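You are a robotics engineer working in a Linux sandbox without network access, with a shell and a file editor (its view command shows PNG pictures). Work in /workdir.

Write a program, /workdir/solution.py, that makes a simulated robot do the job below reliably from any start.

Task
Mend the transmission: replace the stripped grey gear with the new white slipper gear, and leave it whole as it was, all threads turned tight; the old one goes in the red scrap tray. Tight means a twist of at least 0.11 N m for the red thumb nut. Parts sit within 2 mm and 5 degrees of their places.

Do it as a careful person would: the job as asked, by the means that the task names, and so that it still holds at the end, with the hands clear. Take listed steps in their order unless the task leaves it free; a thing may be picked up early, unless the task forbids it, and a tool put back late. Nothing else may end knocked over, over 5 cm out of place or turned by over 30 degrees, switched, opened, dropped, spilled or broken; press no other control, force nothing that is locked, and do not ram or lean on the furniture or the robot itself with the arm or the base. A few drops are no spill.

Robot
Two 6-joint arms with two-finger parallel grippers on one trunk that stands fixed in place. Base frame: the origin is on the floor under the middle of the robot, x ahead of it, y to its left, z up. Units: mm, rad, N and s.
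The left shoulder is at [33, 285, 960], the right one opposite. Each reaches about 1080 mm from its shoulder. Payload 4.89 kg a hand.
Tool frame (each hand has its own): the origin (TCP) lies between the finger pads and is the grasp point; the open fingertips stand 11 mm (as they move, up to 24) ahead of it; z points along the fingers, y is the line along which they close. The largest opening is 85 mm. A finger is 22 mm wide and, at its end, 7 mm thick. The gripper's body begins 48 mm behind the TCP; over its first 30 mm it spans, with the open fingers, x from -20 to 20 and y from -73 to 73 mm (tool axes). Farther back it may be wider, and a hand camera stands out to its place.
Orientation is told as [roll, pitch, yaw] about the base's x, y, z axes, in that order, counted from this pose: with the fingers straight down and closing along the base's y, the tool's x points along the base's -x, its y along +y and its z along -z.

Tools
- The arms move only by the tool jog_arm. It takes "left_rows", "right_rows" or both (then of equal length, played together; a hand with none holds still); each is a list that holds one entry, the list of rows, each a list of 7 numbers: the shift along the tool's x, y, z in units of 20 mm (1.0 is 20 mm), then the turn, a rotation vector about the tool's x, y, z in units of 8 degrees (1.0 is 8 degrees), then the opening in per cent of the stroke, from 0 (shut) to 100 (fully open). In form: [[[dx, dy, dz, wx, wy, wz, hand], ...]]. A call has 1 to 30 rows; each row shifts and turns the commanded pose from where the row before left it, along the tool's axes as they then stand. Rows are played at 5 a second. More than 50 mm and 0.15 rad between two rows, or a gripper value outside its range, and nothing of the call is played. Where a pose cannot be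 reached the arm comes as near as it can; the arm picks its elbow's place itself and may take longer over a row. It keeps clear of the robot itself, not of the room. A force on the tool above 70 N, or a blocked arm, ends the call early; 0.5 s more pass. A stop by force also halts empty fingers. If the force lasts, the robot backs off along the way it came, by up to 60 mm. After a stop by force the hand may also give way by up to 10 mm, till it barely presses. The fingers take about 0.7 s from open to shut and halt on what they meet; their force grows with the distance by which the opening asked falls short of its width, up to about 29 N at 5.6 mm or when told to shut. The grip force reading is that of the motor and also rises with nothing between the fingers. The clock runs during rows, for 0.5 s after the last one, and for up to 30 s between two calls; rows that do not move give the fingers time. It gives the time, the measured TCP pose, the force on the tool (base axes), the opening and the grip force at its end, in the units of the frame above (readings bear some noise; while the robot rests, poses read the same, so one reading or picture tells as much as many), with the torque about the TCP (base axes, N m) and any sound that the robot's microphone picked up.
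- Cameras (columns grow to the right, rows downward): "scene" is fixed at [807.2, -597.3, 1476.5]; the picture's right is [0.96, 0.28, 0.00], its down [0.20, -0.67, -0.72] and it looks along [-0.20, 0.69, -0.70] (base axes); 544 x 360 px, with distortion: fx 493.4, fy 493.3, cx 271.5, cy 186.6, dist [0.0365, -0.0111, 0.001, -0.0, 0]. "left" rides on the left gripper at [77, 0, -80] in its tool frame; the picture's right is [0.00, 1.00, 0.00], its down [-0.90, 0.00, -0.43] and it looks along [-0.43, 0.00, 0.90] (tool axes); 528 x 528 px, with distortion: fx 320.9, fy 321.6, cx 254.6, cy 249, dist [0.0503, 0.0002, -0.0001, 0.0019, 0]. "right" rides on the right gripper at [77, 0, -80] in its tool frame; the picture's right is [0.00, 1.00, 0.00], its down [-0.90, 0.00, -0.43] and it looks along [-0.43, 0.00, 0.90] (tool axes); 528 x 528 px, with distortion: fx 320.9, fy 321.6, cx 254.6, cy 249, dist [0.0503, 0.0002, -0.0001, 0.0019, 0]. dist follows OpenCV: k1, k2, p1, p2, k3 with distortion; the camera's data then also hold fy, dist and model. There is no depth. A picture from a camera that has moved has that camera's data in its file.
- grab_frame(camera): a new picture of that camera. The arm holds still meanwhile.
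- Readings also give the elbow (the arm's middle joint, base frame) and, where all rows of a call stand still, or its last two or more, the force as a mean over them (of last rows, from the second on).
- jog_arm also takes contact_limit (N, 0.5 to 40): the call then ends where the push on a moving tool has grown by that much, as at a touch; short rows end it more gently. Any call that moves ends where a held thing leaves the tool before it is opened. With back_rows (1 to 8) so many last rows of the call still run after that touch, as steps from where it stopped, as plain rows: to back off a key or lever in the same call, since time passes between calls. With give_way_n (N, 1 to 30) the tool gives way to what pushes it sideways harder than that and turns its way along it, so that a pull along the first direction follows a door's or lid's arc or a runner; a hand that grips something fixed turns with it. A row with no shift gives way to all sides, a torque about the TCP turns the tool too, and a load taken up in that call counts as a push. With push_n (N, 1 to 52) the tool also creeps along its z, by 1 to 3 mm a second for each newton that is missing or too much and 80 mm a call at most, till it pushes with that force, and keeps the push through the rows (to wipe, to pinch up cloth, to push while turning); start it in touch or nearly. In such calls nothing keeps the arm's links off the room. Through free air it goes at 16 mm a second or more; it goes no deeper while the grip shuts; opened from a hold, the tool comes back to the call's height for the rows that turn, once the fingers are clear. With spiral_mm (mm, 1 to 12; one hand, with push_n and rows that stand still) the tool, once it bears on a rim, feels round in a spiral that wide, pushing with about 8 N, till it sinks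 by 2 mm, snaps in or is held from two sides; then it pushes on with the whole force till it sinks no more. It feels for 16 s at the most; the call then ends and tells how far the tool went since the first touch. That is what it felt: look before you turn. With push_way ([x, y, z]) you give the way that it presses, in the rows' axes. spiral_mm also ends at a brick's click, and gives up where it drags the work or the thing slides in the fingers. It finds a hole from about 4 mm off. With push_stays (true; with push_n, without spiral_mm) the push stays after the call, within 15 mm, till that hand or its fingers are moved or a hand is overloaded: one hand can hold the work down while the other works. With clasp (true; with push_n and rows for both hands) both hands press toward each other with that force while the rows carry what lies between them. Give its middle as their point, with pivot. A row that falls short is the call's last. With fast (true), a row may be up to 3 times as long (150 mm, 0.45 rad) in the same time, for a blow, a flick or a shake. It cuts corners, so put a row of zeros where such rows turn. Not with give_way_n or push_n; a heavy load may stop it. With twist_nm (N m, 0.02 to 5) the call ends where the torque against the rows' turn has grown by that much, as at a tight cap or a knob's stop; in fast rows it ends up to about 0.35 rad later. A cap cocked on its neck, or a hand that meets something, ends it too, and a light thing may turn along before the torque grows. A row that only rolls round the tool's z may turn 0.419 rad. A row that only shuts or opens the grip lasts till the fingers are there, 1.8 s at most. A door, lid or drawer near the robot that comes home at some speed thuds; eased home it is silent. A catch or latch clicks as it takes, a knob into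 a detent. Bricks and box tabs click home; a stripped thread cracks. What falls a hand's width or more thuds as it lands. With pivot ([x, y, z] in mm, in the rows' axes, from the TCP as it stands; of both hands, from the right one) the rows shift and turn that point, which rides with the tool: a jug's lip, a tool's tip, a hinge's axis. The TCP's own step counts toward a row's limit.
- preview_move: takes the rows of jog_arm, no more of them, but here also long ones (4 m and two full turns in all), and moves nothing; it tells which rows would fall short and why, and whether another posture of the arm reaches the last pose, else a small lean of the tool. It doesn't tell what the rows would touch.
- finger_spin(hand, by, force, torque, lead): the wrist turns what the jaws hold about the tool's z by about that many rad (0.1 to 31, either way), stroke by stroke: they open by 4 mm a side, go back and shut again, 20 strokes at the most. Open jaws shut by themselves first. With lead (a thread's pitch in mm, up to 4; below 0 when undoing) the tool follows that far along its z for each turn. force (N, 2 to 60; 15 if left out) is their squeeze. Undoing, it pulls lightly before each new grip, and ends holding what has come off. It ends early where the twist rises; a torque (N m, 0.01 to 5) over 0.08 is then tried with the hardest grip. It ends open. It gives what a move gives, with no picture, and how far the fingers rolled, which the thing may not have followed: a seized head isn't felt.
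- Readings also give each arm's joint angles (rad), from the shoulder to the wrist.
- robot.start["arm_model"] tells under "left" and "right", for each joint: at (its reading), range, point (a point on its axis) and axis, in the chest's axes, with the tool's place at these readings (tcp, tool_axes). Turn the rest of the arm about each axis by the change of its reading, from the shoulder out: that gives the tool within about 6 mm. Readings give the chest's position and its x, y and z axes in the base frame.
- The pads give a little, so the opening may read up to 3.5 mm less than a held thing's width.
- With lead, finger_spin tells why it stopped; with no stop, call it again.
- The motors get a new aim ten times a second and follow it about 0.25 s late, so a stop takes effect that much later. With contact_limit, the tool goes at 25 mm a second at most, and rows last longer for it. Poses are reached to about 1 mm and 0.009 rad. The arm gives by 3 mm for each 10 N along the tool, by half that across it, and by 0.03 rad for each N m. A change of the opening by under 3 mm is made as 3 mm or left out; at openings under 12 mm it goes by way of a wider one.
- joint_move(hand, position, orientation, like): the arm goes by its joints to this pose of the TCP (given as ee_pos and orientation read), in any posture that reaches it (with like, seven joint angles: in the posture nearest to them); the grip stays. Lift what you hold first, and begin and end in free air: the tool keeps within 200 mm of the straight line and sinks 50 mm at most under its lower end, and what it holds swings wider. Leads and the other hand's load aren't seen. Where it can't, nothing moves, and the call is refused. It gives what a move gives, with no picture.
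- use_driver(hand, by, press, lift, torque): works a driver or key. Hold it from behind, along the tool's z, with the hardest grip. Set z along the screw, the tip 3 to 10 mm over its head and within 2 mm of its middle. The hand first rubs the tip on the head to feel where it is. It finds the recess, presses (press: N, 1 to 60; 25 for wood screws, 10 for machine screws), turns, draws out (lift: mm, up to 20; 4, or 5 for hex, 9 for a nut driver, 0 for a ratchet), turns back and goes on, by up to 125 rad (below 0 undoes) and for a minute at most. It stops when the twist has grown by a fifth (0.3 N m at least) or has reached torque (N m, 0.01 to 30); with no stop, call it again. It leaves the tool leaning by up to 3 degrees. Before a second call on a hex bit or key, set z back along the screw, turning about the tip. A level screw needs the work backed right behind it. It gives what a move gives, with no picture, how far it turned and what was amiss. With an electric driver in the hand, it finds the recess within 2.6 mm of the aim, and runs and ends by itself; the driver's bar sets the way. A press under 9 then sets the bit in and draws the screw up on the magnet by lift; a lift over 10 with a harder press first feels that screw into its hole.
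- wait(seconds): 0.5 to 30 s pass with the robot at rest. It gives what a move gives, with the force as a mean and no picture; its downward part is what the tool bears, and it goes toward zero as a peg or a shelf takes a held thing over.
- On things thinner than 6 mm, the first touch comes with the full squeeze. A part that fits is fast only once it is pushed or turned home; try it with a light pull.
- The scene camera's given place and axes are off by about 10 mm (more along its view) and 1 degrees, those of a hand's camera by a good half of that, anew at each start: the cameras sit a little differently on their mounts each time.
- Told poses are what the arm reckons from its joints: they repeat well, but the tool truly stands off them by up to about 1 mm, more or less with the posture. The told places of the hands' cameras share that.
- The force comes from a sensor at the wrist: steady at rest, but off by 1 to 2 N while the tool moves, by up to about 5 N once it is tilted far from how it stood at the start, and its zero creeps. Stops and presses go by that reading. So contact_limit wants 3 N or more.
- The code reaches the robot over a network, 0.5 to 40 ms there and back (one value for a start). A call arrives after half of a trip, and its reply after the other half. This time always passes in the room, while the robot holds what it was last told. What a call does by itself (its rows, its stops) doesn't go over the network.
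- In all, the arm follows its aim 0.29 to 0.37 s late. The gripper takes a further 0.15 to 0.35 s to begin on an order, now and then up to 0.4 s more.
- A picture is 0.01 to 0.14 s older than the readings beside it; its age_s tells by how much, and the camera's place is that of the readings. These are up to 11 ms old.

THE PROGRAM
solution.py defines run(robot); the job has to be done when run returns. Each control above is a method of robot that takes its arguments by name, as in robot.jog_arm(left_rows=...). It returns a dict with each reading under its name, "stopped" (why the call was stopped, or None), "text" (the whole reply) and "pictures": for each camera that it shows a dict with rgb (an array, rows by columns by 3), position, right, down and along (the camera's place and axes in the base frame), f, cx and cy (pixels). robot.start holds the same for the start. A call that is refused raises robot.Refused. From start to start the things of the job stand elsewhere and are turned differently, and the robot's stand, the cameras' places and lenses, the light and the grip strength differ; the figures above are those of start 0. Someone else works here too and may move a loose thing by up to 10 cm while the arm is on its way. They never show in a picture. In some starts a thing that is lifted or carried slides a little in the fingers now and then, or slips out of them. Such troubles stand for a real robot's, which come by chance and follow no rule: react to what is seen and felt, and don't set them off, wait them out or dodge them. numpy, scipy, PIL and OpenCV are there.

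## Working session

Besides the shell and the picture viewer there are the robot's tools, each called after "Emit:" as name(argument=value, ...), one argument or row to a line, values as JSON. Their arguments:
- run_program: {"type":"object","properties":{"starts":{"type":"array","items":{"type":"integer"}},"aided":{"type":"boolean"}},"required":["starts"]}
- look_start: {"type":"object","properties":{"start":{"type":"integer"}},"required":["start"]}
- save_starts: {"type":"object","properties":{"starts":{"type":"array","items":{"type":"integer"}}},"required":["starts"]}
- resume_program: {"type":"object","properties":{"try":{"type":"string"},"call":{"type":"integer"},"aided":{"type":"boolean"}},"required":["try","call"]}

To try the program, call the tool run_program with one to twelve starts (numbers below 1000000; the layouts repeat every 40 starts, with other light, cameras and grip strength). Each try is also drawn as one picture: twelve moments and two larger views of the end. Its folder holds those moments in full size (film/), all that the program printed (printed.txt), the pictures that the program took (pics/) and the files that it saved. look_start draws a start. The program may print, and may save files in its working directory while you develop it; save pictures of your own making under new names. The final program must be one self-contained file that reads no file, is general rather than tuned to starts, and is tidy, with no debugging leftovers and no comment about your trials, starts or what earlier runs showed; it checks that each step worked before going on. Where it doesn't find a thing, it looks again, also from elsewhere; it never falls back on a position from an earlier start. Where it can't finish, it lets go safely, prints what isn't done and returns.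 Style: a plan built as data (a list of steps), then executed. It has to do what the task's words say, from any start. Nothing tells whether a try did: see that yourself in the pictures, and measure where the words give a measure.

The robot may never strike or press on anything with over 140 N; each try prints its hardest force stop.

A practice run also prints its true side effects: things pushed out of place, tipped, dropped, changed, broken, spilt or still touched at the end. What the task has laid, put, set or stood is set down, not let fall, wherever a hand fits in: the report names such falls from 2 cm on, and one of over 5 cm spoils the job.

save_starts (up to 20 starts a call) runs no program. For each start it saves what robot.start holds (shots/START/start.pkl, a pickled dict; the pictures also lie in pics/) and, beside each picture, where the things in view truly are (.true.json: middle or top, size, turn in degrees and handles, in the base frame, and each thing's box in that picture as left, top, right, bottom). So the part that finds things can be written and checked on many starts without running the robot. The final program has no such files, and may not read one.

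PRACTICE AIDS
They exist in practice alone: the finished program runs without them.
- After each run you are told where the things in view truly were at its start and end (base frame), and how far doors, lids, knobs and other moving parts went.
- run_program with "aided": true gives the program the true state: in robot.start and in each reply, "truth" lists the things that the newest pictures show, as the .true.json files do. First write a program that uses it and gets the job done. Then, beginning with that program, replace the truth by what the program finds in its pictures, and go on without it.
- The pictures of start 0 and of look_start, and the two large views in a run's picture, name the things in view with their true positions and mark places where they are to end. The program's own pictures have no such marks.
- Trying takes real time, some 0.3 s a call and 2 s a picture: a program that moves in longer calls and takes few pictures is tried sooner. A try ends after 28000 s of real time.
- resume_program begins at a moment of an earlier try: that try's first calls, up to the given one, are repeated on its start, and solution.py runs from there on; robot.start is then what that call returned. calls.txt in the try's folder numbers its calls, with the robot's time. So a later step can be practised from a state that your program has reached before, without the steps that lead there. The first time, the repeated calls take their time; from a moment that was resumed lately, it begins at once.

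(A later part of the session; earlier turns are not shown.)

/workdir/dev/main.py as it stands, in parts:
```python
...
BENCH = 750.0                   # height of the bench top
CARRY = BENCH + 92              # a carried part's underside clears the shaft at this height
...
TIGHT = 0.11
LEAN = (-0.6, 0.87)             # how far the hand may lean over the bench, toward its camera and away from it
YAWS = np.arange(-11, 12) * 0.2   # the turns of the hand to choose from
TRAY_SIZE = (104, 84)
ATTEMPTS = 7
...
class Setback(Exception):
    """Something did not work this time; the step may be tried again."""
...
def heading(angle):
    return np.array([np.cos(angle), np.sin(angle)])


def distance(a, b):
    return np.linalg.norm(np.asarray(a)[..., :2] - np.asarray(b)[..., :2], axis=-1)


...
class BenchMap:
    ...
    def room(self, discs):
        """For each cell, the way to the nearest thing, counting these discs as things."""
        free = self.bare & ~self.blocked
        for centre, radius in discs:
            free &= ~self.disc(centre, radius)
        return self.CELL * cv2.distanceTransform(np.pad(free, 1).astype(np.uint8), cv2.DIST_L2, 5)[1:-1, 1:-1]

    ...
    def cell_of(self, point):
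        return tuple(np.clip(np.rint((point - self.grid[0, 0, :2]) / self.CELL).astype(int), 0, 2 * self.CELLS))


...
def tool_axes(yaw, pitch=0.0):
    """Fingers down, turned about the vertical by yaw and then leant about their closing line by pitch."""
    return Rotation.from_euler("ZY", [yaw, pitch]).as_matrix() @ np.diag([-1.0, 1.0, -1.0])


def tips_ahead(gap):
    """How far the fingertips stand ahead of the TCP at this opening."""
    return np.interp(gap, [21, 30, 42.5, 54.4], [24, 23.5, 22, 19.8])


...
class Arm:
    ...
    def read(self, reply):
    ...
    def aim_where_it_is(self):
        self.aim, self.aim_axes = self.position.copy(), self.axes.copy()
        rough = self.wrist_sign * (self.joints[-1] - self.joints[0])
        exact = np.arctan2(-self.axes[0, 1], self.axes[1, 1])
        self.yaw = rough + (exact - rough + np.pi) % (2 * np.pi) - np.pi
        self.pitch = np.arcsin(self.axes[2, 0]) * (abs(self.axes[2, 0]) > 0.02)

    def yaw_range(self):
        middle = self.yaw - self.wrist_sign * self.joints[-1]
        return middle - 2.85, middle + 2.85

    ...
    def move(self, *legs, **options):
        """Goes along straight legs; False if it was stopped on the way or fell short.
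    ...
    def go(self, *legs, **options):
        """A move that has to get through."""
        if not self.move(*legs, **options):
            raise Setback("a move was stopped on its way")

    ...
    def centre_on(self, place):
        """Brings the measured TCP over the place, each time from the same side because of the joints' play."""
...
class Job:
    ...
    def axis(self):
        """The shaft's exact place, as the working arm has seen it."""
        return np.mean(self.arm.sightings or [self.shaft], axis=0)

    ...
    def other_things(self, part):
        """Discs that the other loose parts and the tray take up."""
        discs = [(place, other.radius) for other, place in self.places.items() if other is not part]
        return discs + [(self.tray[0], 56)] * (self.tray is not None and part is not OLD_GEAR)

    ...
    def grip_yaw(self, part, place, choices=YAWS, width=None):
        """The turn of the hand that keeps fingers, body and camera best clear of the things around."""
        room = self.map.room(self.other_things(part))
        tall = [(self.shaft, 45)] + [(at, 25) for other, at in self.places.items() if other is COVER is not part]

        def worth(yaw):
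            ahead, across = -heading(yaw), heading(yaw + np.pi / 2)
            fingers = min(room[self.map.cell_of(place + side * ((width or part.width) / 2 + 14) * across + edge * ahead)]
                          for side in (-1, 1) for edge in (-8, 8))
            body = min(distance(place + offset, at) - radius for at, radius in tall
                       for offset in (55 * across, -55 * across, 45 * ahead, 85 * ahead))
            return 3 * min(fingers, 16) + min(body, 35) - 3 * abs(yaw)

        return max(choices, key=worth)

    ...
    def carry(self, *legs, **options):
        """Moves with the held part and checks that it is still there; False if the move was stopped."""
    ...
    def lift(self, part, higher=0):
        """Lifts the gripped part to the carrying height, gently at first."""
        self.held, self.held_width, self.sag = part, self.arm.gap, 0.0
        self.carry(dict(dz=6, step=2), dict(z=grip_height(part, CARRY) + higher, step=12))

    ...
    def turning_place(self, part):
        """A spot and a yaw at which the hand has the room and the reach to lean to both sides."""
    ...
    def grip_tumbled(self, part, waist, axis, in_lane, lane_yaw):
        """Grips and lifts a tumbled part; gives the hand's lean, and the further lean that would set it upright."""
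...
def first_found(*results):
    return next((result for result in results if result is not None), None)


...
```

```bash
cd /workdir; sed -n 820,1260p dev/main.py
```

```text
    def lower_onto_shaft(self, part, rise, slack):
        """Lowers the held part until it rests so far over its seat, feeling for the shaft if it lands on it."""
        arm, z = self.arm, grip_height(part, BENCH + part.seat) + rise
        self.carry(dict(z=z - 3, step=3), contact_limit=6)
        if arm.position[2] > z + slack:
            arm.feel_round(8)
            self.carry(dict(z=z - 3, step=3), contact_limit=6)
        if arm.position[2] > z + 4:
            raise Setback(f"the {part.name} does not go down to its seat")

    def put_on(self, part, rise):
        """Takes a part from the bench and leaves it on the shaft, so far over its seat."""
        if part not in self.stack:
            self.pick_up(part)
            self.line_up(part)
            self.lower_onto_shaft(part, rise, 4)
            self.note_fitted(part)
            self.let_go(part, 12)

    def note_fitted(self, part):
        self.held = None
        self.stack.append(part)
        self.places.pop(part, None)

    def confirm(self, part):
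        if not self.sight_shaft() and not self.feel_for(part):
            raise Setback(f"the {part.name} is not on the shaft")

    # The nut

    def nut_is_fast(self):
        """Pulls lightly on the gripped nut to feel whether the thread holds it."""
        for _ in range(2):
            self.arm.go(dict(dz=2.5, rest=2))
            if self.arm.lift < self.arm.free_lift - 2.8:
                return True
        return False

    def regrip_nut(self, yaw):
        """Lets the nut go, winds the wrist to this yaw and grips again; gives the twist read meanwhile."""
        arm, z = self.arm, grip_height(NUT, self.seat_of(NUT))
        arm.go(dict(z=z), dict(gap=NUT.width + 11), dict(to=self.axis), dict(yaw=yaw, rest=1))
        idle = arm.twist
        self.grip(NUT)
        return idle

    def turn_nut(self, start, end, **options):
        """One stroke of the wrist, following the thread; False if it was stopped."""
        arm = self.arm
        self.regrip_nut(start)
        done = arm.move(dict(yaw=(start + end) / 2), dict(dz=(end - start) / (2 * np.pi)), dict(yaw=end), **options)
        self.nut_rise = np.clip(self.nut_rise + (arm.yaw - start) / (2 * np.pi), 0, THREAD)
        return done

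    def unscrew(self):
        """Undoes the nut and ends gripping it."""
        low, high = self.arm.yaw_range()
        for _ in range(12):
            self.turn_nut(low, high)
            if self.nut_rise > THREAD / 2 and not self.nut_is_fast():
                self.nut_rise = THREAD
                return
        raise Setback("the thumb nut does not come off")

    def start_thread(self):
        """Sets the held nut on the shaft and turns it, about its own axis, until the thread has it."""
        arm = self.arm
        self.carry(dict(to=self.axis, yaw=0))
        high = arm.yaw_range()[1]
        offset = self.line_up(NUT, high)
        self.lower_onto_shaft(NUT, THREAD, 1.3)
        axis, z = arm.aim[:2] - offset * heading(arm.yaw), arm.position[2]
        for end in (high - 3.0, high - 5.6):
            yaws = np.linspace(arm.yaw, end, 25)[1:]
            self.carry(dict(z=z - 2), *[dict(to=axis + offset * heading(yaw), yaw=yaw) for yaw in yaws], dict(z=z))
            if self.nut_is_fast():
                self.nut_rise = THREAD - 0.5
                self.note_fitted(NUT)
                return
        raise Setback("the thumb nut does not catch the thread")

    def strain_nut(self):
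        """Turns the nut on in small steps until the pads slip; gives the twist that it was seen to bear."""
        arm = self.arm
        idle = self.regrip_nut(arm.yaw_range()[1])
        twists = []
        for _ in range(20):
            arm.go(dict(yaw=arm.yaw - 0.12, rest=2))
            twists.append(arm.twist - idle)
        return sorted(twists)[-2]

    # The steps of the plan

    def survey(self):
        """Finds the transmission, the scrap tray and the new gear."""
        if self.map is None:
            self.shaft = self.find_transmission()
        self.use()
        shots = [self.hover(self.shaft, OVERVIEW), self.scene()]
        self.tray = first_found(*(find_tray(shot, self.shaft, 300) for shot in shots))
        if self.tray is None:
            self.seek_tray()
        if not any(self.see(NEW_GEAR, shot, self.shaft, 350) for shot in shots):
            self.seek(NEW_GEAR)

    def find_transmission(self):
        def pictures():
            yield from (Shot(picture) for picture in self.robot.start["pictures"].values())
            for arm in self.arms:
                self.stand_aside(arm)
            yield self.scene()
            for arm in self.arms:
                for angle in (-0.6, 0.0, 0.6):
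                    arm.go(dict(to=[*(arm.base + 700 * heading(angle)), BENCH + 330], rest=1))
                    yield arm.look()
                self.stand_aside(arm)

        self.arm = None
        for shot in pictures():
            place = find_motor_plate(shot)
            if place is not None:
                return place
        raise Setback("the transmission is not to be seen")

    def take_off(self, part):
        """Takes a part off the shaft and stands it on the bench."""
        if part in self.stack:
            self.use()
            self.lift_off(part)
            self.park()

    def scrap(self, part):
        """Takes the old gear off the shaft and lays it in the tray."""
        self.use([*self.tray[0], CARRY + 25])
        self.tray = first_found(find_tray(self.hover(self.tray[0], TRAVEL + 30), self.tray[0], 130))
        if self.tray is None:
            self.seek_tray()
        if part in self.stack:
            self.lift_off(part)
        else:
            self.pick_up(part)
        arm = self.arm
        for _ in range(4):
            middle, angle = self.tray
            choices = [yaw for yaw in angle + np.pi * np.array([-1.5, -0.5, 0.5, 1.5]) if abs(yaw) < 2.2]
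            self.carry(dict(to=arm.within(middle, arm.aim[2], 2), yaw=self.grip_yaw(part, middle, choices), rest=1))
            seen = find_tray(arm.look(), middle, 130)
            if seen is None:
                break
            if distance(seen[0], middle) < 8 and distance(arm.position, middle) < 8:
                self.set_down(part, BENCH + 5, wider=8)
                place = find_round(self.hover(middle, TRAVEL - 30, arm.yaw), part.loose, middle, BENCH + 4, 25)
                if place is None:
                    raise Setback(f"the {part.name} is not to be seen in the tray")
                self.sight_shaft()
                return
            self.tray = seen
        raise Setback("the scrap tray is not where it was seen")

    def fit(self, part):
        """Puts a part from the bench onto the shaft."""
        self.put_on(part, 0)
        self.confirm(part)

    def screw_on(self, part):
        """Starts the nut on its thread, runs it down and tightens it."""
        if part in self.stack:
            self.sight_shaft()
            self.take_hold(part, self.axis, self.seat_of(part))
            if not self.nut_is_fast():
                self.stack.remove(part)
                self.lift(part)
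                self.start_thread()
        else:
            self.pick_up(part)
            self.start_thread()
        low, high = self.arm.yaw_range()
        borne = 0.0
        for stroke in range(14):
            if self.turn_nut(high, low, twist_nm=0.08) and stroke < 8 or self.nut_rise > 1.5:
                continue
            borne = self.strain_nut()
            if borne > 1.2 * TIGHT:
                break
        if borne < TIGHT:
            raise Setback(f"the {part.name} bears only {borne:.2f} N m")
        self.nut_rise = 0.0
        self.let_go(part)
        self.confirm(part)

    def snap_on(self, part):
        """Sets the cover over the gear and presses it home with the shut fingers."""
        self.put_on(part, 1.5)
        arm, top = self.arm, BENCH + part.seat + part.height + 24
        arm.go(dict(z=top + 10, step=15), dict(to=self.axis, gap=0))
        arm.heard = ""
        arm.move(dict(z=top - 20, step=1.5), contact_limit=32)
        snapped = "snap" in arm.heard
        arm.go(dict(z=top + 15, step=10))
        if not snapped:
            self.lift_off(part)
            raise Setback(f"the {part.name} did not snap home")
        self.confirm(part)

    def withdraw(self):
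        """Takes the hand clear of the work."""
        if self.arm:
            self.rise()
            self.arm.go(dict(to=self.arm.within(self.arm.aim, OVERVIEW), gap=OPEN))

    # After a setback

    def free_the_hand(self):
        """Stands a held part on the bench, or lets go of what is not lifted, and raises the hand."""
        arm = self.arm
        if self.held:
            self.carry(dict(z=max(arm.aim[2], grip_height(self.held, CARRY)), step=8), dict(pitch=0))
            self.park()
        elif arm:
            arm.move(dict(gap=min(OPEN, arm.gap + 12) if arm.squeeze > 5 else arm.opening))
            self.rise()

    def recover(self, part=None):
        """Frees the hand and finds out where the step's part has ended: on the shaft or on the bench."""
        self.free_the_hand()
        if part is None:
            return
        if distance(self.places.get(part, self.shaft), self.shaft) < 40:
            found = self.feel_for(part)
            self.stack = [other for other in self.stack if other is not part]
            if found:
                self.note_fitted(part)
                return
        place = self.places.get(part, self.shaft)
        if part in self.awkward or not (self.search(part) and self.see_closely(part, self.places[part], 20)):
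            self.awkward.discard(part)
            self.stand_up(part, place)

    def stand_up(self, part, spot):
        """Takes a part that has tumbled to a free place and turns it over, time after time, until it stands."""
        for _ in range(5):
            waist, axis = self.find_tumbled(part, spot)
            spot, yaw = self.turning_place(part)
            lean, turn = self.grip_tumbled(part, waist, axis, distance(waist, spot) < 30, yaw)
            arm = self.arm
            self.carry(dict(to=spot, yaw=yaw), dict(pitch=np.clip(lean + turn, *LEAN)))
            self.carry(dict(z=BENCH + 40 + part.radius, step=20))
            self.carry(dict(z=BENCH + 10, step=3), contact_limit=4)
            self.held = None
            arm.go(dict(gap=min(OPEN, arm.gap + 16), rest=3))
            self.rise()
            if self.see_closely(part, spot, 60):
                return
        raise Setback(f"the {part.name} cannot be stood upright")

    def find_tumbled(self, part, near):
        """The waist and the axis of a part that may lie any way up, on the bench or on the transmission."""
        bench, vivid = self.map, part.shape.colour in ("red", "green")
        allowed = bench.bare | bench.disc(self.shaft, 250 * vivid)
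        for place, radius in self.other_things(part):
            allowed &= ~bench.disc(place, radius * (not vivid))
        low = [part.height / 2 + 2]
        for shot, centre, span in self.wide_looks(near):
            guess = find_patch([shot], part, bench, allowed & bench.disc(centre, span), low)
            if guess is None:
                continue
            self.use([*guess[:2], TRAVEL])
            shots = [self.hover(guess, TRAVEL, yaw) for yaw in (-1.6, 0.0, 1.6)]
            middle = find_patch(shots, part, bench, bench.disc(guess, 30), range(6, 66, 6) if vivid else low)
            pose = None if middle is None else fit_pose(shots, part, middle)
            if pose:
                waist, axis = pose
                self.places[part] = waist[:2]
                if abs(axis[2]) > 0.92:
                    seen = [find_round(shot, part.loose, waist, waist[2] - part.shape.waist, 4) for shot in shots]
                    axis = np.array([0, 0, -1.0 if first_found(*seen) is None else 1.0])
                return waist, axis
            allowed &= ~bench.disc(guess, 15)
        raise Setback(f"the {part.name} is not to be seen")

    def turning_place(self, part):
        """A spot and a yaw at which the hand has the room and the reach to lean to both sides."""
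        bench, choices = self.map, []
        room = bench.room([(place, radius + 10) for place, radius in self.other_things(part)])
        for yaw in YAWS:
            wrists = [bench.grid[..., :2] + 250 * np.sin(lean) * heading(yaw) for lean in LEAN]
            margin = np.min([self.arm.margin(wrist, TRAVEL) for wrist in wrists], axis=0)
            worth = np.minimum(bench.lane(room, yaw, 120), 50) + 2 * np.minimum(room, part.radius + 30)
            worth -= 0.03 * distance(bench.grid, self.shaft) + 2 * np.maximum(0, 50 - margin)
            choices.append((worth.max(), bench.grid.reshape(-1, 3)[worth.argmax(), :2], yaw))
        return max(choices, key=lambda choice: choice[0])[1:]

    def grip_tumbled(self, part, waist, axis, in_lane, lane_yaw):
        """Grips and lifts a tumbled part; gives the hand's lean, and the further lean that would set it upright."""
        arm, width, either_way_up = self.arm, 2 * part.shape.drums[0][0], len(part.shape.drums) == 1
        if abs(axis[2]) == 1:
            yaws = np.r_[lane_yaw, YAWS]
        else:
            yaws = np.arctan2(-axis[1], -axis[0]) + np.pi * np.array([-1, 0, 1])
            yaws = np.clip(yaws[np.abs(yaws) <= np.pi], *arm.yaw_range())
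        along_lane = yaws[np.abs(yaws - lane_yaw) < 0.5]
        in_lane = in_lane and len(along_lane) > 0
        yaw = along_lane[0] if in_lane else self.grip_yaw(part, waist[:2], yaws, width, axis * (not either_way_up))
        turn = np.arctan2(-axis[:2] @ heading(yaw), axis[2])
        turn = (turn + 0.6) % (np.pi if either_way_up else 2 * np.pi) - 0.6 if turn > -0.6 or either_way_up else turn
        lean = LEAN[0] * (in_lane and turn > LEAN[1])
        on_pad = np.array([6 if lean else -4 * (turn > 0.5), 0, tips_ahead(width) - 3])
        point = waist - tool_axes(yaw, lean) @ on_pad
        point[2] = max(point[2], BENCH + 1 + tips_ahead(width) * np.cos(lean) - 11 * np.sin(lean))
        arm.go(dict(to=point[:2], yaw=yaw, gap=width + 14), dict(pitch=lean), dict(z=point[2] + 45, step=20))
        arm.centre_on(point[:2])
        arm.move(dict(z=point[2], step=4), contact_limit=5)
        arm.go(dict(gap=0))
        if arm.gap < 7:
            raise Setback(f"the fingers missed the {part.name}")
        self.lift(part, part.radius)
        return lean, turn


def first_found(*results):
    return next((result for result in results if result is not None), None)


Step = namedtuple("Step", "words action parts")
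PLAN = [
    Step("find the transmission, the scrap tray and the white gear", Job.survey, ()),
    Step("take off the cover", Job.take_off, (COVER,)),
    Step("unscrew the thumb nut", Job.take_off, (NUT,)),
    Step("take off the spring", Job.take_off, (SPRING,)),
    Step("take off the pressure plate", Job.take_off, (PLATE,)),
    Step("lay the grey gear in the scrap tray", Job.scrap, (OLD_GEAR,)),
    Step("fit the white gear", Job.fit, (NEW_GEAR,)),
    Step("put back the pressure plate", Job.fit, (PLATE,)),
    Step("put back the spring", Job.fit, (SPRING,)),
    Step("screw the thumb nut on tight", Job.screw_on, (NUT,)),
    Step("snap the cover back on", Job.snap_on, (COVER,)),
    Step("take the hands clear", Job.withdraw, ()),
]


def succeeds(robot, attempts):
    """Makes one attempt after the other, each a list of calls, until one gets through; tells what went wrong."""
    for calls in attempts:
        try:
            for action, *arguments in calls:
                action(*arguments)
            return True
        except (Setback, robot.Refused, ValueError, cv2.error) as trouble:
            print(f"Setback: {trouble}")
    return False


def run(robot):
    job = Job(robot)
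    for number, step in enumerate(PLAN):
        work, mend = (step.action, job, *step.parts), (job.recover, *step.parts)
        if not succeeds(robot, [[work]] + [[mend, work]] * (ATTEMPTS - 1)):
            succeeds(robot, [[(job.free_the_hand,), (job.withdraw,)]] * 3)
            print("Not done: " + "; ".join(left.words for left in PLAN[number:-1]))
            return
    print("The transmission is mended.")
```

```bash
cd /workdir; cat dev/wrap.py; echo ------; cat dev/drop.py; cat dev/mk.sh; ls; ls -t tries 2>/dev/null | head
```

```text
# ======== development logging ========
import pickle as _pk, sys as _sys, time as _time, traceback as _tb
np.set_printoptions(precision=1,suppress=True,linewidth=250)
_LOG=open('log.txt','w'); _ST=dict(clock=0,n=0,truth={},calls=0)
_NAMES={'clear gear cover':'cover','red thumb nut':'nut','green slipper spring':'spring','silver pressure plate':'plate','stripped grey gear':'old','white slipper gear':'new','red scrap tray':'tray'}
def _log(*a): print('[%5.1f #%d]'%(_ST['clock'],_ST['calls']),*a,file=_LOG,flush=True)
def _where():
    f=_sys._getframe(2); out=[]
    while f:
        n=f.f_code.co_name
        if n not in('move','go','run','_run','succeeds','<lambda>','<module>','call','carry','<genexpr>','<listcomp>') and f.f_code.co_filename==_where.__code__.co_filename: out.append(n)
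        f=f.f_back
    return '>'.join(out[::-1])
def _truth(d):
    for t in d.get('truth',[]):
        k=_NAMES.get(t['name'])
        if k and 'centre' in t:
            new=(tuple(t['centre']),t.get('tilt')); old=_ST['truth'].get(k); _ST['truth'][k]=new
            if old is None or np.abs(np.subtract(old[0],new[0])).max()>1.5 or abs((old[1] or 0)-(new[1] or 0))>1: _log('      TRUE',k,t['centre'],'yaw',t.get('yaw'),'tilt',t.get('tilt'))
class _Proxy:
    def __init__(s,r): s._r=r; s.start=r.start; s.Refused=r.Refused; _truth(r.start)
    def __getattr__(s,name):
        def call(**k):
            _ST['calls']+=1; d=getattr(s._r,name)(**k)
            if name=='grab_frame':
                _ST['n']+=1; cam=k['camera']; job=_ST.get('job'); a=job and next((a for a in job.arms if a.side==cam),None); _truth(d); w=_where()
                _pk.dump(dict(pic=d['pictures'][cam],p=a and a.position,R=a and a.axes,mount=a and a.mount,gap=a and a.gap,truth=dict(_ST['truth']),side=cam,where=w),open('s%03d_%s.pkl'%(_ST['n'],w.replace('>','-')),'wb')); _log('  pic',_ST['n'],w)
            else:
                side='left' if 'left_rows' in k or k.get('hand')=='left' else 'right' if name!='wait' else _ST['job'].arm.side; _ST['clock']=d['clock']; g=lambda n:np.array(d[side+'_'+n])
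                said=' '.join(l for l in d['text'].split('\n') if not l.startswith(('left_','right_','chest','clock','right joints','left joints')))
                said=said.replace("the force on the tool changed by as much as was asked; the commanded pose now lies on the row's line, as far along as the tool got",'TOUCH')
                _log(side[0],_where(),g('ee_pos'),'yaw %.2f'%g('orientation')[2],'gap',g('finger_gap'),'sq',g('finger_force'),'f',g('ft_force'),'tw',g('wrist_torque')[2],said)
            return d
        return call
_likeness=likeness
def likeness(*a):
    p,s=_likeness(*a); _ST['score']=s.max(); return p,s
_find_round=find_round
def find_round(shot,look,centre,z,span,shun=()):
    r=_find_round(shot,look,centre,z,span,shun)
    name=next((p.name+'.'+k for p in(OLD_GEAR,NEW_GEAR,PLATE,SPRING,NUT,COVER) for k in('loose','held','fitted') if getattr(p,k) is look),'bare' if look is BARE_SHAFT else 'box')
    _log('      find',name,r,'score %.2f/%.2f'%(_ST['score'],look.least),'span',span); return r
_find_tray=find_tray
def find_tray(*a):
    r=_find_tray(*a); _log('      tray',r and (r[0],round(np.degrees(r[1])))); return r
_fit_mount=fit_mount
def fit_mount(shots,c):
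    r=_fit_mount(shots,c); _log('      mount',None if r is None else (r-shots[0].told_mount)*[1,1,1,1e3,1e3,1e3]); return r
_init=Job.__init__
def _newinit(s,r): _init(s,r); _ST['job']=s
Job.__init__=_newinit
_sinit=Setback.__init__
def _setb(s,*a): _sinit(s,*a); _log('SETBACK',*a)
Setback.__init__=_setb
_strain=Job.strain_nut
def _st(s): r=_strain(s); _log('BORNE %.3f'%r); return r
Job.strain_nut=_st
_run=run
def run(robot):
    t=_time.time()
    try: _run(_Proxy(robot))
    except Exception: _log('CRASH',_tb.format_exc()); print('CRASH')
    _log('END real %.0f s'%(_time.time()-t))
    j=_ST['job']
    if j.map is not None: cv2.imwrite('map.png',np.dstack([j.map.bare*200,j.map.bare*200,j.map.blocked*255]).astype(np.uint8))
_fit_pose=fit_pose
def fit_pose(shots,part,middle):
    r=_fit_pose(shots,part,middle); _log('      pose',part.name,'from',middle,r and (r[0],r[1]*100,'tilt %d'%np.degrees(np.arccos(r[1][2])))); return r
------

# ======== experiment: rescue ========
import random as _rnd
def _key(part): return _NAMES[next(n for n in _NAMES if n.endswith(part.name.split()[-1]) and part.name.split()[0] in n)]
def _tell(job,part,word):
    (c,tilt)=_ST['truth'][_key(part)]; c=np.array(c)
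    print(word,_key(part),(c-[*job.shaft,750]).round(),'tilt',tilt,'t=%d'%_ST['clock'],flush=True); _log('==',word,_key(part))
def _drop(job,part):
    arm=job.arm
    if _rnd.random()<MIX:
        way=_rnd.choice([8,15,25,35,50]); a=_rnd.uniform(0,6.28)
        if part is COVER: way=_rnd.choice([35,50])
        job.carry(dict(yaw=0)); job.carry(dict(to=job.axis+way*heading(a),rest=1))
    else:
        spot=job.free_spot(part); job.carry(dict(yaw=0)); job.carry(dict(to=spot,z=CARRY+45,yaw=_rnd.choice([-1,1])*_rnd.uniform(1,2))); job.carry(dict(pitch=_rnd.uniform(.9,1.3)),dict(dz=-25))
    arm.move(dict(gap=part.width+6)); job.held=None
    job.rise(); job.hover(job.places[part],OVERVIEW); _tell(job,part,'LANDED')
MIX=0.5
def _run(robot):
    _rnd.seed(float(robot.start['left_ee_pos'][0])+_time.time())
    job=Job(robot); job.survey()
    for part in (COVER,NUT,SPRING,PLATE,OLD_GEAR):
        try:
            job.use(); job.lift_off(part)
            if part is COVER and _rnd.random()<0.5: job.park(); continue
            _drop(job,part)
        except Setback as e: print('before',e)
        ok=succeeds(robot,[[(job.recover,part),(job.take_off,part)]+([(job.pick_up,part),(job.park,)] if PICK else [])]*3)
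        _tell(job,part,'OK' if ok else 'FAILED')
        if not ok:
            succeeds(robot,[[(job.free_the_hand,)]])
            if _ST['truth'][_key(part)][0][2]>795: break
PICK=True
cd /workdir/dev; cat main.py "$@" > ../solution.py; python3 -c "import ast;ast.parse(open('../solution.py').read())"
__pycache__
dev
pics
runs
shots
solution.py
start0
```

```bash
cd /workdir/dev; python3 - <<'E'
s=open('main.py').read()
a=s.index('    def grip_tumbled('); b=s.index('def first_found(')
s=s[:a]+'''    def grip_tumbled(self, part, waist, axis, in_lane, lane_yaw):
        """Grips and lifts a tumbled part; gives the lean of the hand that brings it nearest to upright."""
        arm, width, either_way_up = self.arm, 2 * part.shape.drums[0][0], len(part.shape.drums) == 1
        if abs(axis[2]) == 1:
            yaws = np.r_[lane_yaw, YAWS]
        else:
            yaws = np.clip(wrapped(np.arctan2(axis[1], axis[0]) + np.array([0, np.pi])), *arm.yaw_range())
        along_lane = yaws[in_lane & (np.abs(yaws - lane_yaw) < 0.5)]
        yaw = along_lane[0] if len(along_lane) else self.grip_yaw(part, waist[:2], yaws, width)
        turn = np.arctan2(-axis[:2] @ heading(yaw), axis[2])
        turn = 0.15 + wrapped(turn - 0.15, np.pi if either_way_up else 2 * np.pi)
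        lean = np.clip(np.clip(turn, *LEAN) - turn, *LEAN) if len(along_lane) else 0.0
        last_lean = np.clip(lean + turn, *LEAN)
        on_pad = [-9 * np.sin(lean) if lean else -5 * np.sin(last_lean), 0, tips_ahead(width) - 3]
        point = waist - tool_axes(yaw, lean) @ on_pad
        point[2] = max(point[2], BENCH + 1 + tips_ahead(width) * np.cos(lean) + 11 * abs(np.sin(lean)))
        arm.go(dict(to=point[:2], yaw=yaw, gap=width + 14), dict(pitch=lean), dict(z=point[2] + 45, step=20))
        arm.centre_on(point[:2])
        arm.move(dict(z=point[2], step=4), contact_limit=5)
        arm.go(dict(gap=0))
        if arm.gap < 7:
            raise Setback(f"the fingers missed the {part.name}")
        self.lift(part, part.radius)
        return last_lean


'''+s[b:]
s=s.replace('''            lean, turn = self.grip_tumbled(part, waist, axis, distance(waist, spot) < 30, yaw)
            arm = self.arm
            self.carry(dict(to=spot, yaw=yaw), dict(pitch=np.clip(lean + turn, *LEAN)))
''','''            lean = self.grip_tumbled(part, waist, axis, distance(waist, spot) < 30, yaw)
            arm = self.arm
            self.carry(dict(to=spot, yaw=yaw), dict(pitch=lean))
''')
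s=s.replace('''def distance(a, b):''','''def wrapped(angle, period=2 * np.pi):
    return (angle + period / 2) % period - period / 2


def distance(a, b):''')
s=s.replace("self.yaw = rough + (exact - rough + np.pi) % (2 * np.pi) - np.pi","self.yaw = rough + wrapped(exact - rough)")
s=s.replace('''LEAN = (-0.6, 0.87)             # how far the hand may lean over the bench, toward its camera and away from it
YAWS = np.arange(-11, 12) * 0.2   # the turns of the hand to choose from
''','''LEAN = (-0.6, 0.87)             # how far the hand may lean over the bench, toward its camera and away from it
YAWS = 0.2 * np.r_[-11:12]      # the turns of the hand to choose from
''')
s=s.replace('''            fingers = min(room[self.map.cell_of(place + side * ((width or part.width) / 2 + 14) * across + edge * ahead)]
''','''            fingers = min(room[self.map.cell_of(place + side * spread * across + edge * ahead)]
''').replace('''        room = self.map.room(self.other_things(part))
        tall =''','''        room, spread = self.map.room(self.other_things(part)), (width or part.width) / 2 + 14
        tall =''')
open('main.py','w').write(s)
d=open('drop.py').read()
d=d.replace("job.carry(dict(to=spot,z=CARRY+45,yaw=_rnd.choice([-1,1])*_rnd.uniform(1,2))); job.carry(dict(pitch=_rnd.uniform(.9,1.3)),dict(dz=-25))","spot,yw=job.turning_place(part); job.carry(dict(to=spot,z=CARRY+45,yaw=yw)); job.carry(dict(pitch=_rnd.uniform(.9,1.3)),dict(dz=-25))")
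open('drop.py','w').write(d)
E
awk 'length>120{print FILENAME": "FNR}' main.py; python3 -c "import main"; sh mk.sh wrap.py drop.py; ls ../runs | tail -3
```

```text
022_start311
022_start312
022_start313
```

Emit:
run_program(
  starts=[314,315,316,317,318,319],
  aided=true,
)

```text
start 314: the program ran to its end; ended at 473 s after 312 calls; force stops 0; side effects: none; picture: runs/023_start314/film.png
truly, at the start (base frame, mm): white slipper gear middle [825.0, -83.0, 754.0], turned -163.0 degrees; silver pressure plate middle [721.0, 85.0, 807.0], turned -45.0 degrees; green slipper spring middle [721.0, 85.0, 818.0], turned -45.0 degrees; red thumb nut middle [721.0, 85.0, 829.0], turned -45.0 degrees; clear gear cover middle [721.0, 85.0, 815.0], turned -45.0 degrees; stripped grey gear middle [721.0, 85.0, 798.0], turned -45.0 degrees; red scrap tray top [552.0, 141.0, 754.0], turned -45.0 degrees; red scrap tray middle [552.0, 141.0, 761.0], turned -45.0 degrees
truly, at the end (base frame, mm): white slipper gear middle [825.0, -83.0, 754.0], turned -163.0 degrees; silver pressure plate middle [819.0, 147.0, 755.0], turned 85.0 degrees; clear gear cover middle [658.0, -22.0, 775.0], turned -45.0 degrees; stripped grey gear middle [837.0, 24.0, 754.0], turned -33.0 degrees; red scrap tray top [552.0, 141.0, 754.0], turned -45.0 degrees; green pack plug middle [889.0, 83.0, 753.0], turned 49.0 degrees; green pack lead middle [926.0, 42.0, 753.0]; gold pack plug middle [928.0, 122.0, 753.0], turned 49.0 degrees; gold pack lead middle [965.0, 81.0, 753.0]; green label pack middle [993.0, -25.0, 758.0], turned -45.0 degrees; gold label pack middle [1032.0, 14.0, 758.0], turned -45.0 degrees; pack charger middle [1001.0, 265.0, 776.0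], turned -45.0 degrees; red scrap tray middle [552.0, 141.0, 761.0], turned -45.0 degrees; speed controller middle [1223.0, -126.0, 756.0], turned -48.0 degrees
truly, parts that move: charge current dial turns from -60 (shut) to 60 (open) degrees: 0 at the start, 0 to 0 on the way, 0 at the end; charger start key slides from 0 (shut) to 2 (open) mm: -0 at the start, -0 to -0 on the way, -0 at the end; load test key slides from 0 (shut) to 2 (open) mm: -0 at the start, -0 to -0 on the way, -0 at the end
LANDED nut [-62. -11.   5.] tilt 0 t=134
Setback: the fingers met something on their way to the thumb nut
OK nut [ 33. 110.   5.] tilt 0 t=226
LANDED spring [   9. -140.    6.] tilt 90 t=252
OK spring [-40. 109.   6.] tilt 0 t=347
LANDED plate [113.  93.   5.] tilt 0 t=375
OK plate [98. 63.  5.] tilt 0 t=412
before a move was stopped on its way
OK old [116. -60.   4.] tilt 0 t=472

start 315: the program ran to its end; ended at 653 s after 438 calls; force stops 0; side effects: none; picture: runs/023_start315/film.png
truly, at the start (base frame, mm): white slipper gear middle [754.0, -250.0, 754.0], turned 153.0 degrees; silver pressure plate middle [721.0, 14.0, 807.0], turned -45.0 degrees; green slipper spring middle [721.0, 14.0, 818.0], turned -45.0 degrees; red thumb nut middle [721.0, 14.0, 829.0], turned -45.0 degrees; clear gear cover middle [721.0, 14.0, 815.0], turned -45.0 degrees; stripped grey gear middle [721.0, 14.0, 798.0], turned -45.0 degrees; red scrap tray top [552.0, 71.0, 754.0], turned -45.0 degrees; red scrap tray middle [552.0, 71.0, 761.0], turned -45.0 degrees
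truly, at the end (base frame, mm): white slipper gear middle [754.0, -250.0, 754.0], turned 153.0 degrees; green slipper spring middle [657.0, 111.0, 756.0], turned -57.0 degrees; clear gear cover middle [623.0, -57.0, 775.0], turned -77.0 degrees; stripped grey gear middle [720.0, -118.0, 754.0], turned 3.0 degrees; red scrap tray top [552.0, 71.0, 754.0], turned -45.0 degrees; green pack plug middle [889.0, 13.0, 753.0], turned 49.0 degrees; green pack lead middle [926.0, -28.0, 753.0]; red scrap tray middle [552.0, 71.0, 761.0], turned -45.0 degrees; green label pack middle [994.0, -95.0, 758.0], turned -45.0 degrees; gold label pack middle [1032.0, -56.0, 758.0], turned -45.0 degrees
truly, parts that move: charge current dial turns from -60 (shut) to 60 (open) degrees: 0 at the start, 0 to 0 on the way, 0 at the end; charger start key slides from 0 (shut) to 2 (open) mm: -0 at the start, -0 to -0 on the way, -0 at the end; load test key slides from 0 (shut) to 2 (open) mm: -0 at the start, -0 to -0 on the way, -0 at the end
LANDED cover [170. 215.  25.] tilt 0 t=45
Setback: the fingers missed the cover
OK cover [-98. -72.  25.] tilt 0 t=255
LANDED nut [ 21. 132.   5.] tilt 180 t=355
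OK nut [ 17. 112.   5.] tilt 0 t=478
before a move was stopped on its way
OK spring [-64.  96.   6.] tilt 0 t=535
LANDED plate [-32. 184.   5.] tilt 0 t=560
OK plate [90. 72.  5.] tilt 0 t=589
LANDED old [-138.  139.    4.] tilt 180 t=614
OK old [  -1. -133.    4.] tilt 180 t=652

start 316: the program ran to its end; ended at 385 s after 263 calls; force stops 0; side effects: none; picture: runs/023_start316/film.png
truly, at the start (base frame, mm): white slipper gear middle [819.0, -111.0, 754.0], turned 51.0 degrees; silver pressure plate middle [686.0, -21.0, 807.0], turned -45.0 degrees; green slipper spring middle [686.0, -21.0, 818.0], turned -45.0 degrees; red thumb nut middle [686.0, -21.0, 829.0], turned -45.0 degrees; clear gear cover middle [686.0, -21.0, 815.0], turned -45.0 degrees; stripped grey gear middle [686.0, -21.0, 798.0], turned -45.0 degrees; red scrap tray top [682.0, -196.0, 754.0], turned 152.0 degrees; sponge middle [806.0, 297.0, 765.0]; red scrap tray middle [682.0, -196.0, 761.0], turned 152.0 degrees; charge current dial middle [920.0, 168.0, 806.0], turned to 0.0 degrees (shut -60.0, open 60.0)
truly, at the end (base frame, mm): 
truly, parts that move: charge current dial turns from -60 (shut) to 60 (open) degrees: 0 at the start, 0 to 0 on the way, 0 at the end; charger start key slides from 0 (shut) to 2 (open) mm: -0 at the start, -0 to -0 on the way, -0 at the end
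LANDED nut [-145.   43.    5.] tilt 0 t=148
OK nut [-109.   40.    5.] tilt 0 t=178
LANDED spring [41. 96.  6.] tilt 0 t=203
Setback: the spring slipped out
OK spring [-34. 110.   6.] tilt 0 t=259
LANDED plate [ -64. -124.    5.] tilt 0 t=277
OK plate [ 43. 109.   5.] tilt 0 t=321
LANDED old [-49. -46.   4.] tilt 180 t=342
OK old [-49. -46.   4.] tilt 180 t=385

start 317: the program ran to its end; ended at 831 s after 575 calls; force stops 1, the hardest at 70 N; side effects: none; picture: runs/023_start317/film.png
truly, at the start (base frame, mm): white slipper gear middle [746.0, -143.0, 754.0], turned 36.0 degrees; silver pressure plate middle [686.0, 49.0, 807.0], turned -45.0 degrees; green slipper spring middle [686.0, 49.0, 818.0], turned -45.0 degrees; red thumb nut middle [686.0, 49.0, 829.0], turned -45.0 degrees; clear gear cover middle [686.0, 49.0, 815.0], turned -45.0 degrees; stripped grey gear middle [686.0, 49.0, 798.0], turned -45.0 degrees; red scrap tray top [516.0, 106.0, 754.0], turned -45.0 degrees; red scrap tray middle [516.0, 106.0, 761.0], turned -45.0 degrees
truly, at the end (base frame, mm): white slipper gear middle [746.0, -143.0, 754.0], turned 36.0 degrees; silver pressure plate middle [773.0, 122.0, 755.0], turned 56.0 degrees; green slipper spring middle [578.0, -21.0, 756.0], turned 158.0 degrees; red thumb nut middle [700.0, 163.0, 755.0], turned -124.0 degrees; clear gear cover middle [697.0, 248.0, 775.0], turned -62.0 degrees; stripped grey gear middle [700.0, 46.0, 816.0], turned -72.0 degrees; red scrap tray top [516.0, 106.0, 754.0], turned -45.0 degrees; sponge middle [806.0, 368.0, 765.0]; red scrap tray middle [516.0, 106.0, 761.0], turned -45.0 degrees; charge current dial middle [920.0, 238.0, 806.0], turned to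 0.0 degrees (shut -60.0, open 60.0); green pack plug middle [854.0, 48.0, 753.0], turned 49.0 degrees; charger start key middle [952.0, 206.0, 800.0], slid to -0.0 (shut 0.0, open 2.0); gold pack plug middle [892.0, 87.0, 753.0], turned 49.0 degrees; pack charger middle [965.0, 230.0, 776.0], turned -45.0 degrees; green pack lead middle [891.0, 7.0, 753.0]; gold pack lead middle [930.0, 45.0, 753.0]
truly, parts that move: charge current dial turns from -60 (shut) to 60 (open) degrees: 0 at the start, 0 to 0 on the way, 0 at the end; charger start key slides from 0 (shut) to 2 (open) mm: -0 at the start, -0 to -0 on the way, -0 at the end; load test key slides from 0 (shut) to 2 (open) mm: -0 at the start, -0 to -0 on the way, -0 at the end
LANDED nut [ 37. 115.   5.] tilt 180 t=142
OK nut [ 15. 114.   5.] tilt 0 t=275
LANDED spring [-102.  -73.    6.] tilt 90 t=291
Setback: the fingers missed the spring
Setback: the fingers missed the spring
Setback: the fingers missed the spring
FAILED spring [-105.  -71.    6.] tilt 90 t=459
LANDED plate [112.  55.   5.] tilt 0 t=487
OK plate [88. 73.  5.] tilt 0 t=515
LANDED old [14. -4. 65.] tilt 71 t=535
Setback: a move was stopped on its way
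Setback: the fingers missed the grey gear
Setback: the grey gear slipped out
FAILED old [15. -3. 66.] tilt 73 t=826

start 318: the program ran to its end; ended at 433 s after 285 calls; force stops 0; side effects: none; picture: runs/023_start318/film.png
truly, at the start (base frame, mm): white slipper gear middle [704.0, -155.0, 754.0], turned -119.0 degrees; silver pressure plate middle [721.0, 14.0, 807.0], turned -45.0 degrees; green slipper spring middle [721.0, 14.0, 818.0], turned -45.0 degrees; red thumb nut middle [721.0, 14.0, 829.0], turned -45.0 degrees; clear gear cover middle [721.0, 14.0, 815.0], turned -45.0 degrees; stripped grey gear middle [721.0, 14.0, 798.0], turned -45.0 degrees; red scrap tray top [552.0, 71.0, 754.0], turned -45.0 degrees; red scrap tray middle [552.0, 71.0, 761.0], turned -45.0 degrees; sponge middle [841.0, 332.0, 765.0]; charge current dial middle [955.0, 203.0, 806.0], turned to 0.0 degrees (shut -60.0, open 60.0)
truly, at the end (base frame, mm): white slipper gear middle [704.0, -155.0, 754.0], turned -119.0 degrees; silver pressure plate middle [784.0, -82.0, 755.0], turned -32.0 degrees; green slipper spring middle [632.0, -57.0, 756.0], turned 79.0 degrees; red thumb nut middle [680.0, 123.0, 755.0], turned 10.0 degrees; clear gear cover middle [788.0, 116.0, 775.0], turned -45.0 degrees; stripped grey gear middle [721.0, 210.0, 754.0], turned -21.0 degrees; sponge middle [841.0, 332.0, 765.0]; charge current dial middle [955.0, 203.0, 806.0], turned to 0.0 degrees (shut -60.0, open 60.0); green pack plug middle [889.0, 13.0, 753.0], turned 49.0 degrees; gold pack plug middle [928.0, 52.0, 753.0], turned 49.0 degrees; charger start key middle [987.0, 171.0, 800.0], slid to -0.0 (shut 0.0, open 2.0); pack charger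 middle [1001.0, 194.0, 776.0], turned -45.0 degrees; green pack lead middle [926.0, -29.0, 753.0]; gold pack lead middle [965.0, 10.0, 753.0]; load test key middle [1083.0, 58.0, 778.0], slid to -0.0 (shut 0.0, open 2.0); pack checker middle [1100.0, 74.0, 765.0], turned -45.0 degrees
truly, parts that move: charge current dial turns from -60 (shut) to 60 (open) degrees: 0 at the start, 0 to 0 on the way, 0 at the end; charger start key slides from 0 (shut) to 2 (open) mm: -0 at the start, -0 to -0 on the way, -0 at the end; load test key slides from 0 (shut) to 2 (open) mm: -0 at the start, -0 to -0 on the way, -0 at the end
LANDED nut [-39. 167.   5.] tilt 0 t=152
OK nut [-41. 109.   5.] tilt 0 t=182
LANDED spring [-89. -71.   6.] tilt 90 t=202
OK spring [-89. -71.   6.] tilt 180 t=313
LANDED plate [105.  -6.   5.] tilt 0 t=332
OK plate [ 63. -96.   5.] tilt 0 t=376
LANDED old [-84. 169.   4.] tilt 0 t=403
OK old [  0. 196.   4.] tilt 0 t=432

start 319: the program ran to its end; ended at 800 s after 580 calls; force stops 0; side effects: none; picture: runs/023_start319/film.png
truly, at the start (base frame, mm): white slipper gear middle [750.0, -98.0, 754.0], turned -29.0 degrees; silver pressure plate middle [721.0, 14.0, 807.0], turned -45.0 degrees; green slipper spring middle [721.0, 14.0, 818.0], turned -45.0 degrees; red thumb nut middle [721.0, 14.0, 829.0], turned -45.0 degrees; clear gear cover middle [721.0, 14.0, 815.0], turned -45.0 degrees; stripped grey gear middle [721.0, 14.0, 798.0], turned -45.0 degrees; red scrap tray top [552.0, 71.0, 754.0], turned -45.0 degrees; sponge middle [841.0, 332.0, 765.0]; red scrap tray middle [552.0, 71.0, 761.0], turned -45.0 degrees; charge current dial middle [955.0, 203.0, 806.0], turned to 0.0 degrees (shut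 -60.0, open 60.0); charger start key middle [987.0, 171.0, 800.0], slid to -0.0 (shut 0.0, open 2.0); pack charger middle [1001.0, 194.0, 776.0], turned -45.0 degrees
truly, at the end (base frame, mm): 
truly, parts that move: charge current dial turns from -60 (shut) to 60 (open) degrees: 0 at the start, 0 to 0 on the way, 0 at the end; charger start key slides from 0 (shut) to 2 (open) mm: -0 at the start, -0 to -0 on the way, -0 at the end; load test key slides from 0 (shut) to 2 (open) mm: -0 at the start, -0 to -0 on the way, -0 at the end
LANDED nut [51. 28.  5.] tilt 180 t=136
Setback: the thumb nut does not stay where it is seen
OK nut [-62.  98.   5.] tilt 0 t=447
LANDED spring [71. 18.  6.] tilt 180 t=466
OK spring [71. 18.  6.] tilt 180 t=512
LANDED plate [ 1.  1. 57.] tilt 0 t=528
Setback: the pressure plate does not stay where it is seen
Setback: the pressure plate does not stay where it is seen
Setback: the pressure plate does not stay where it is seen
FAILED plate [ 1.  1. 57.] tilt 0 t=797
```

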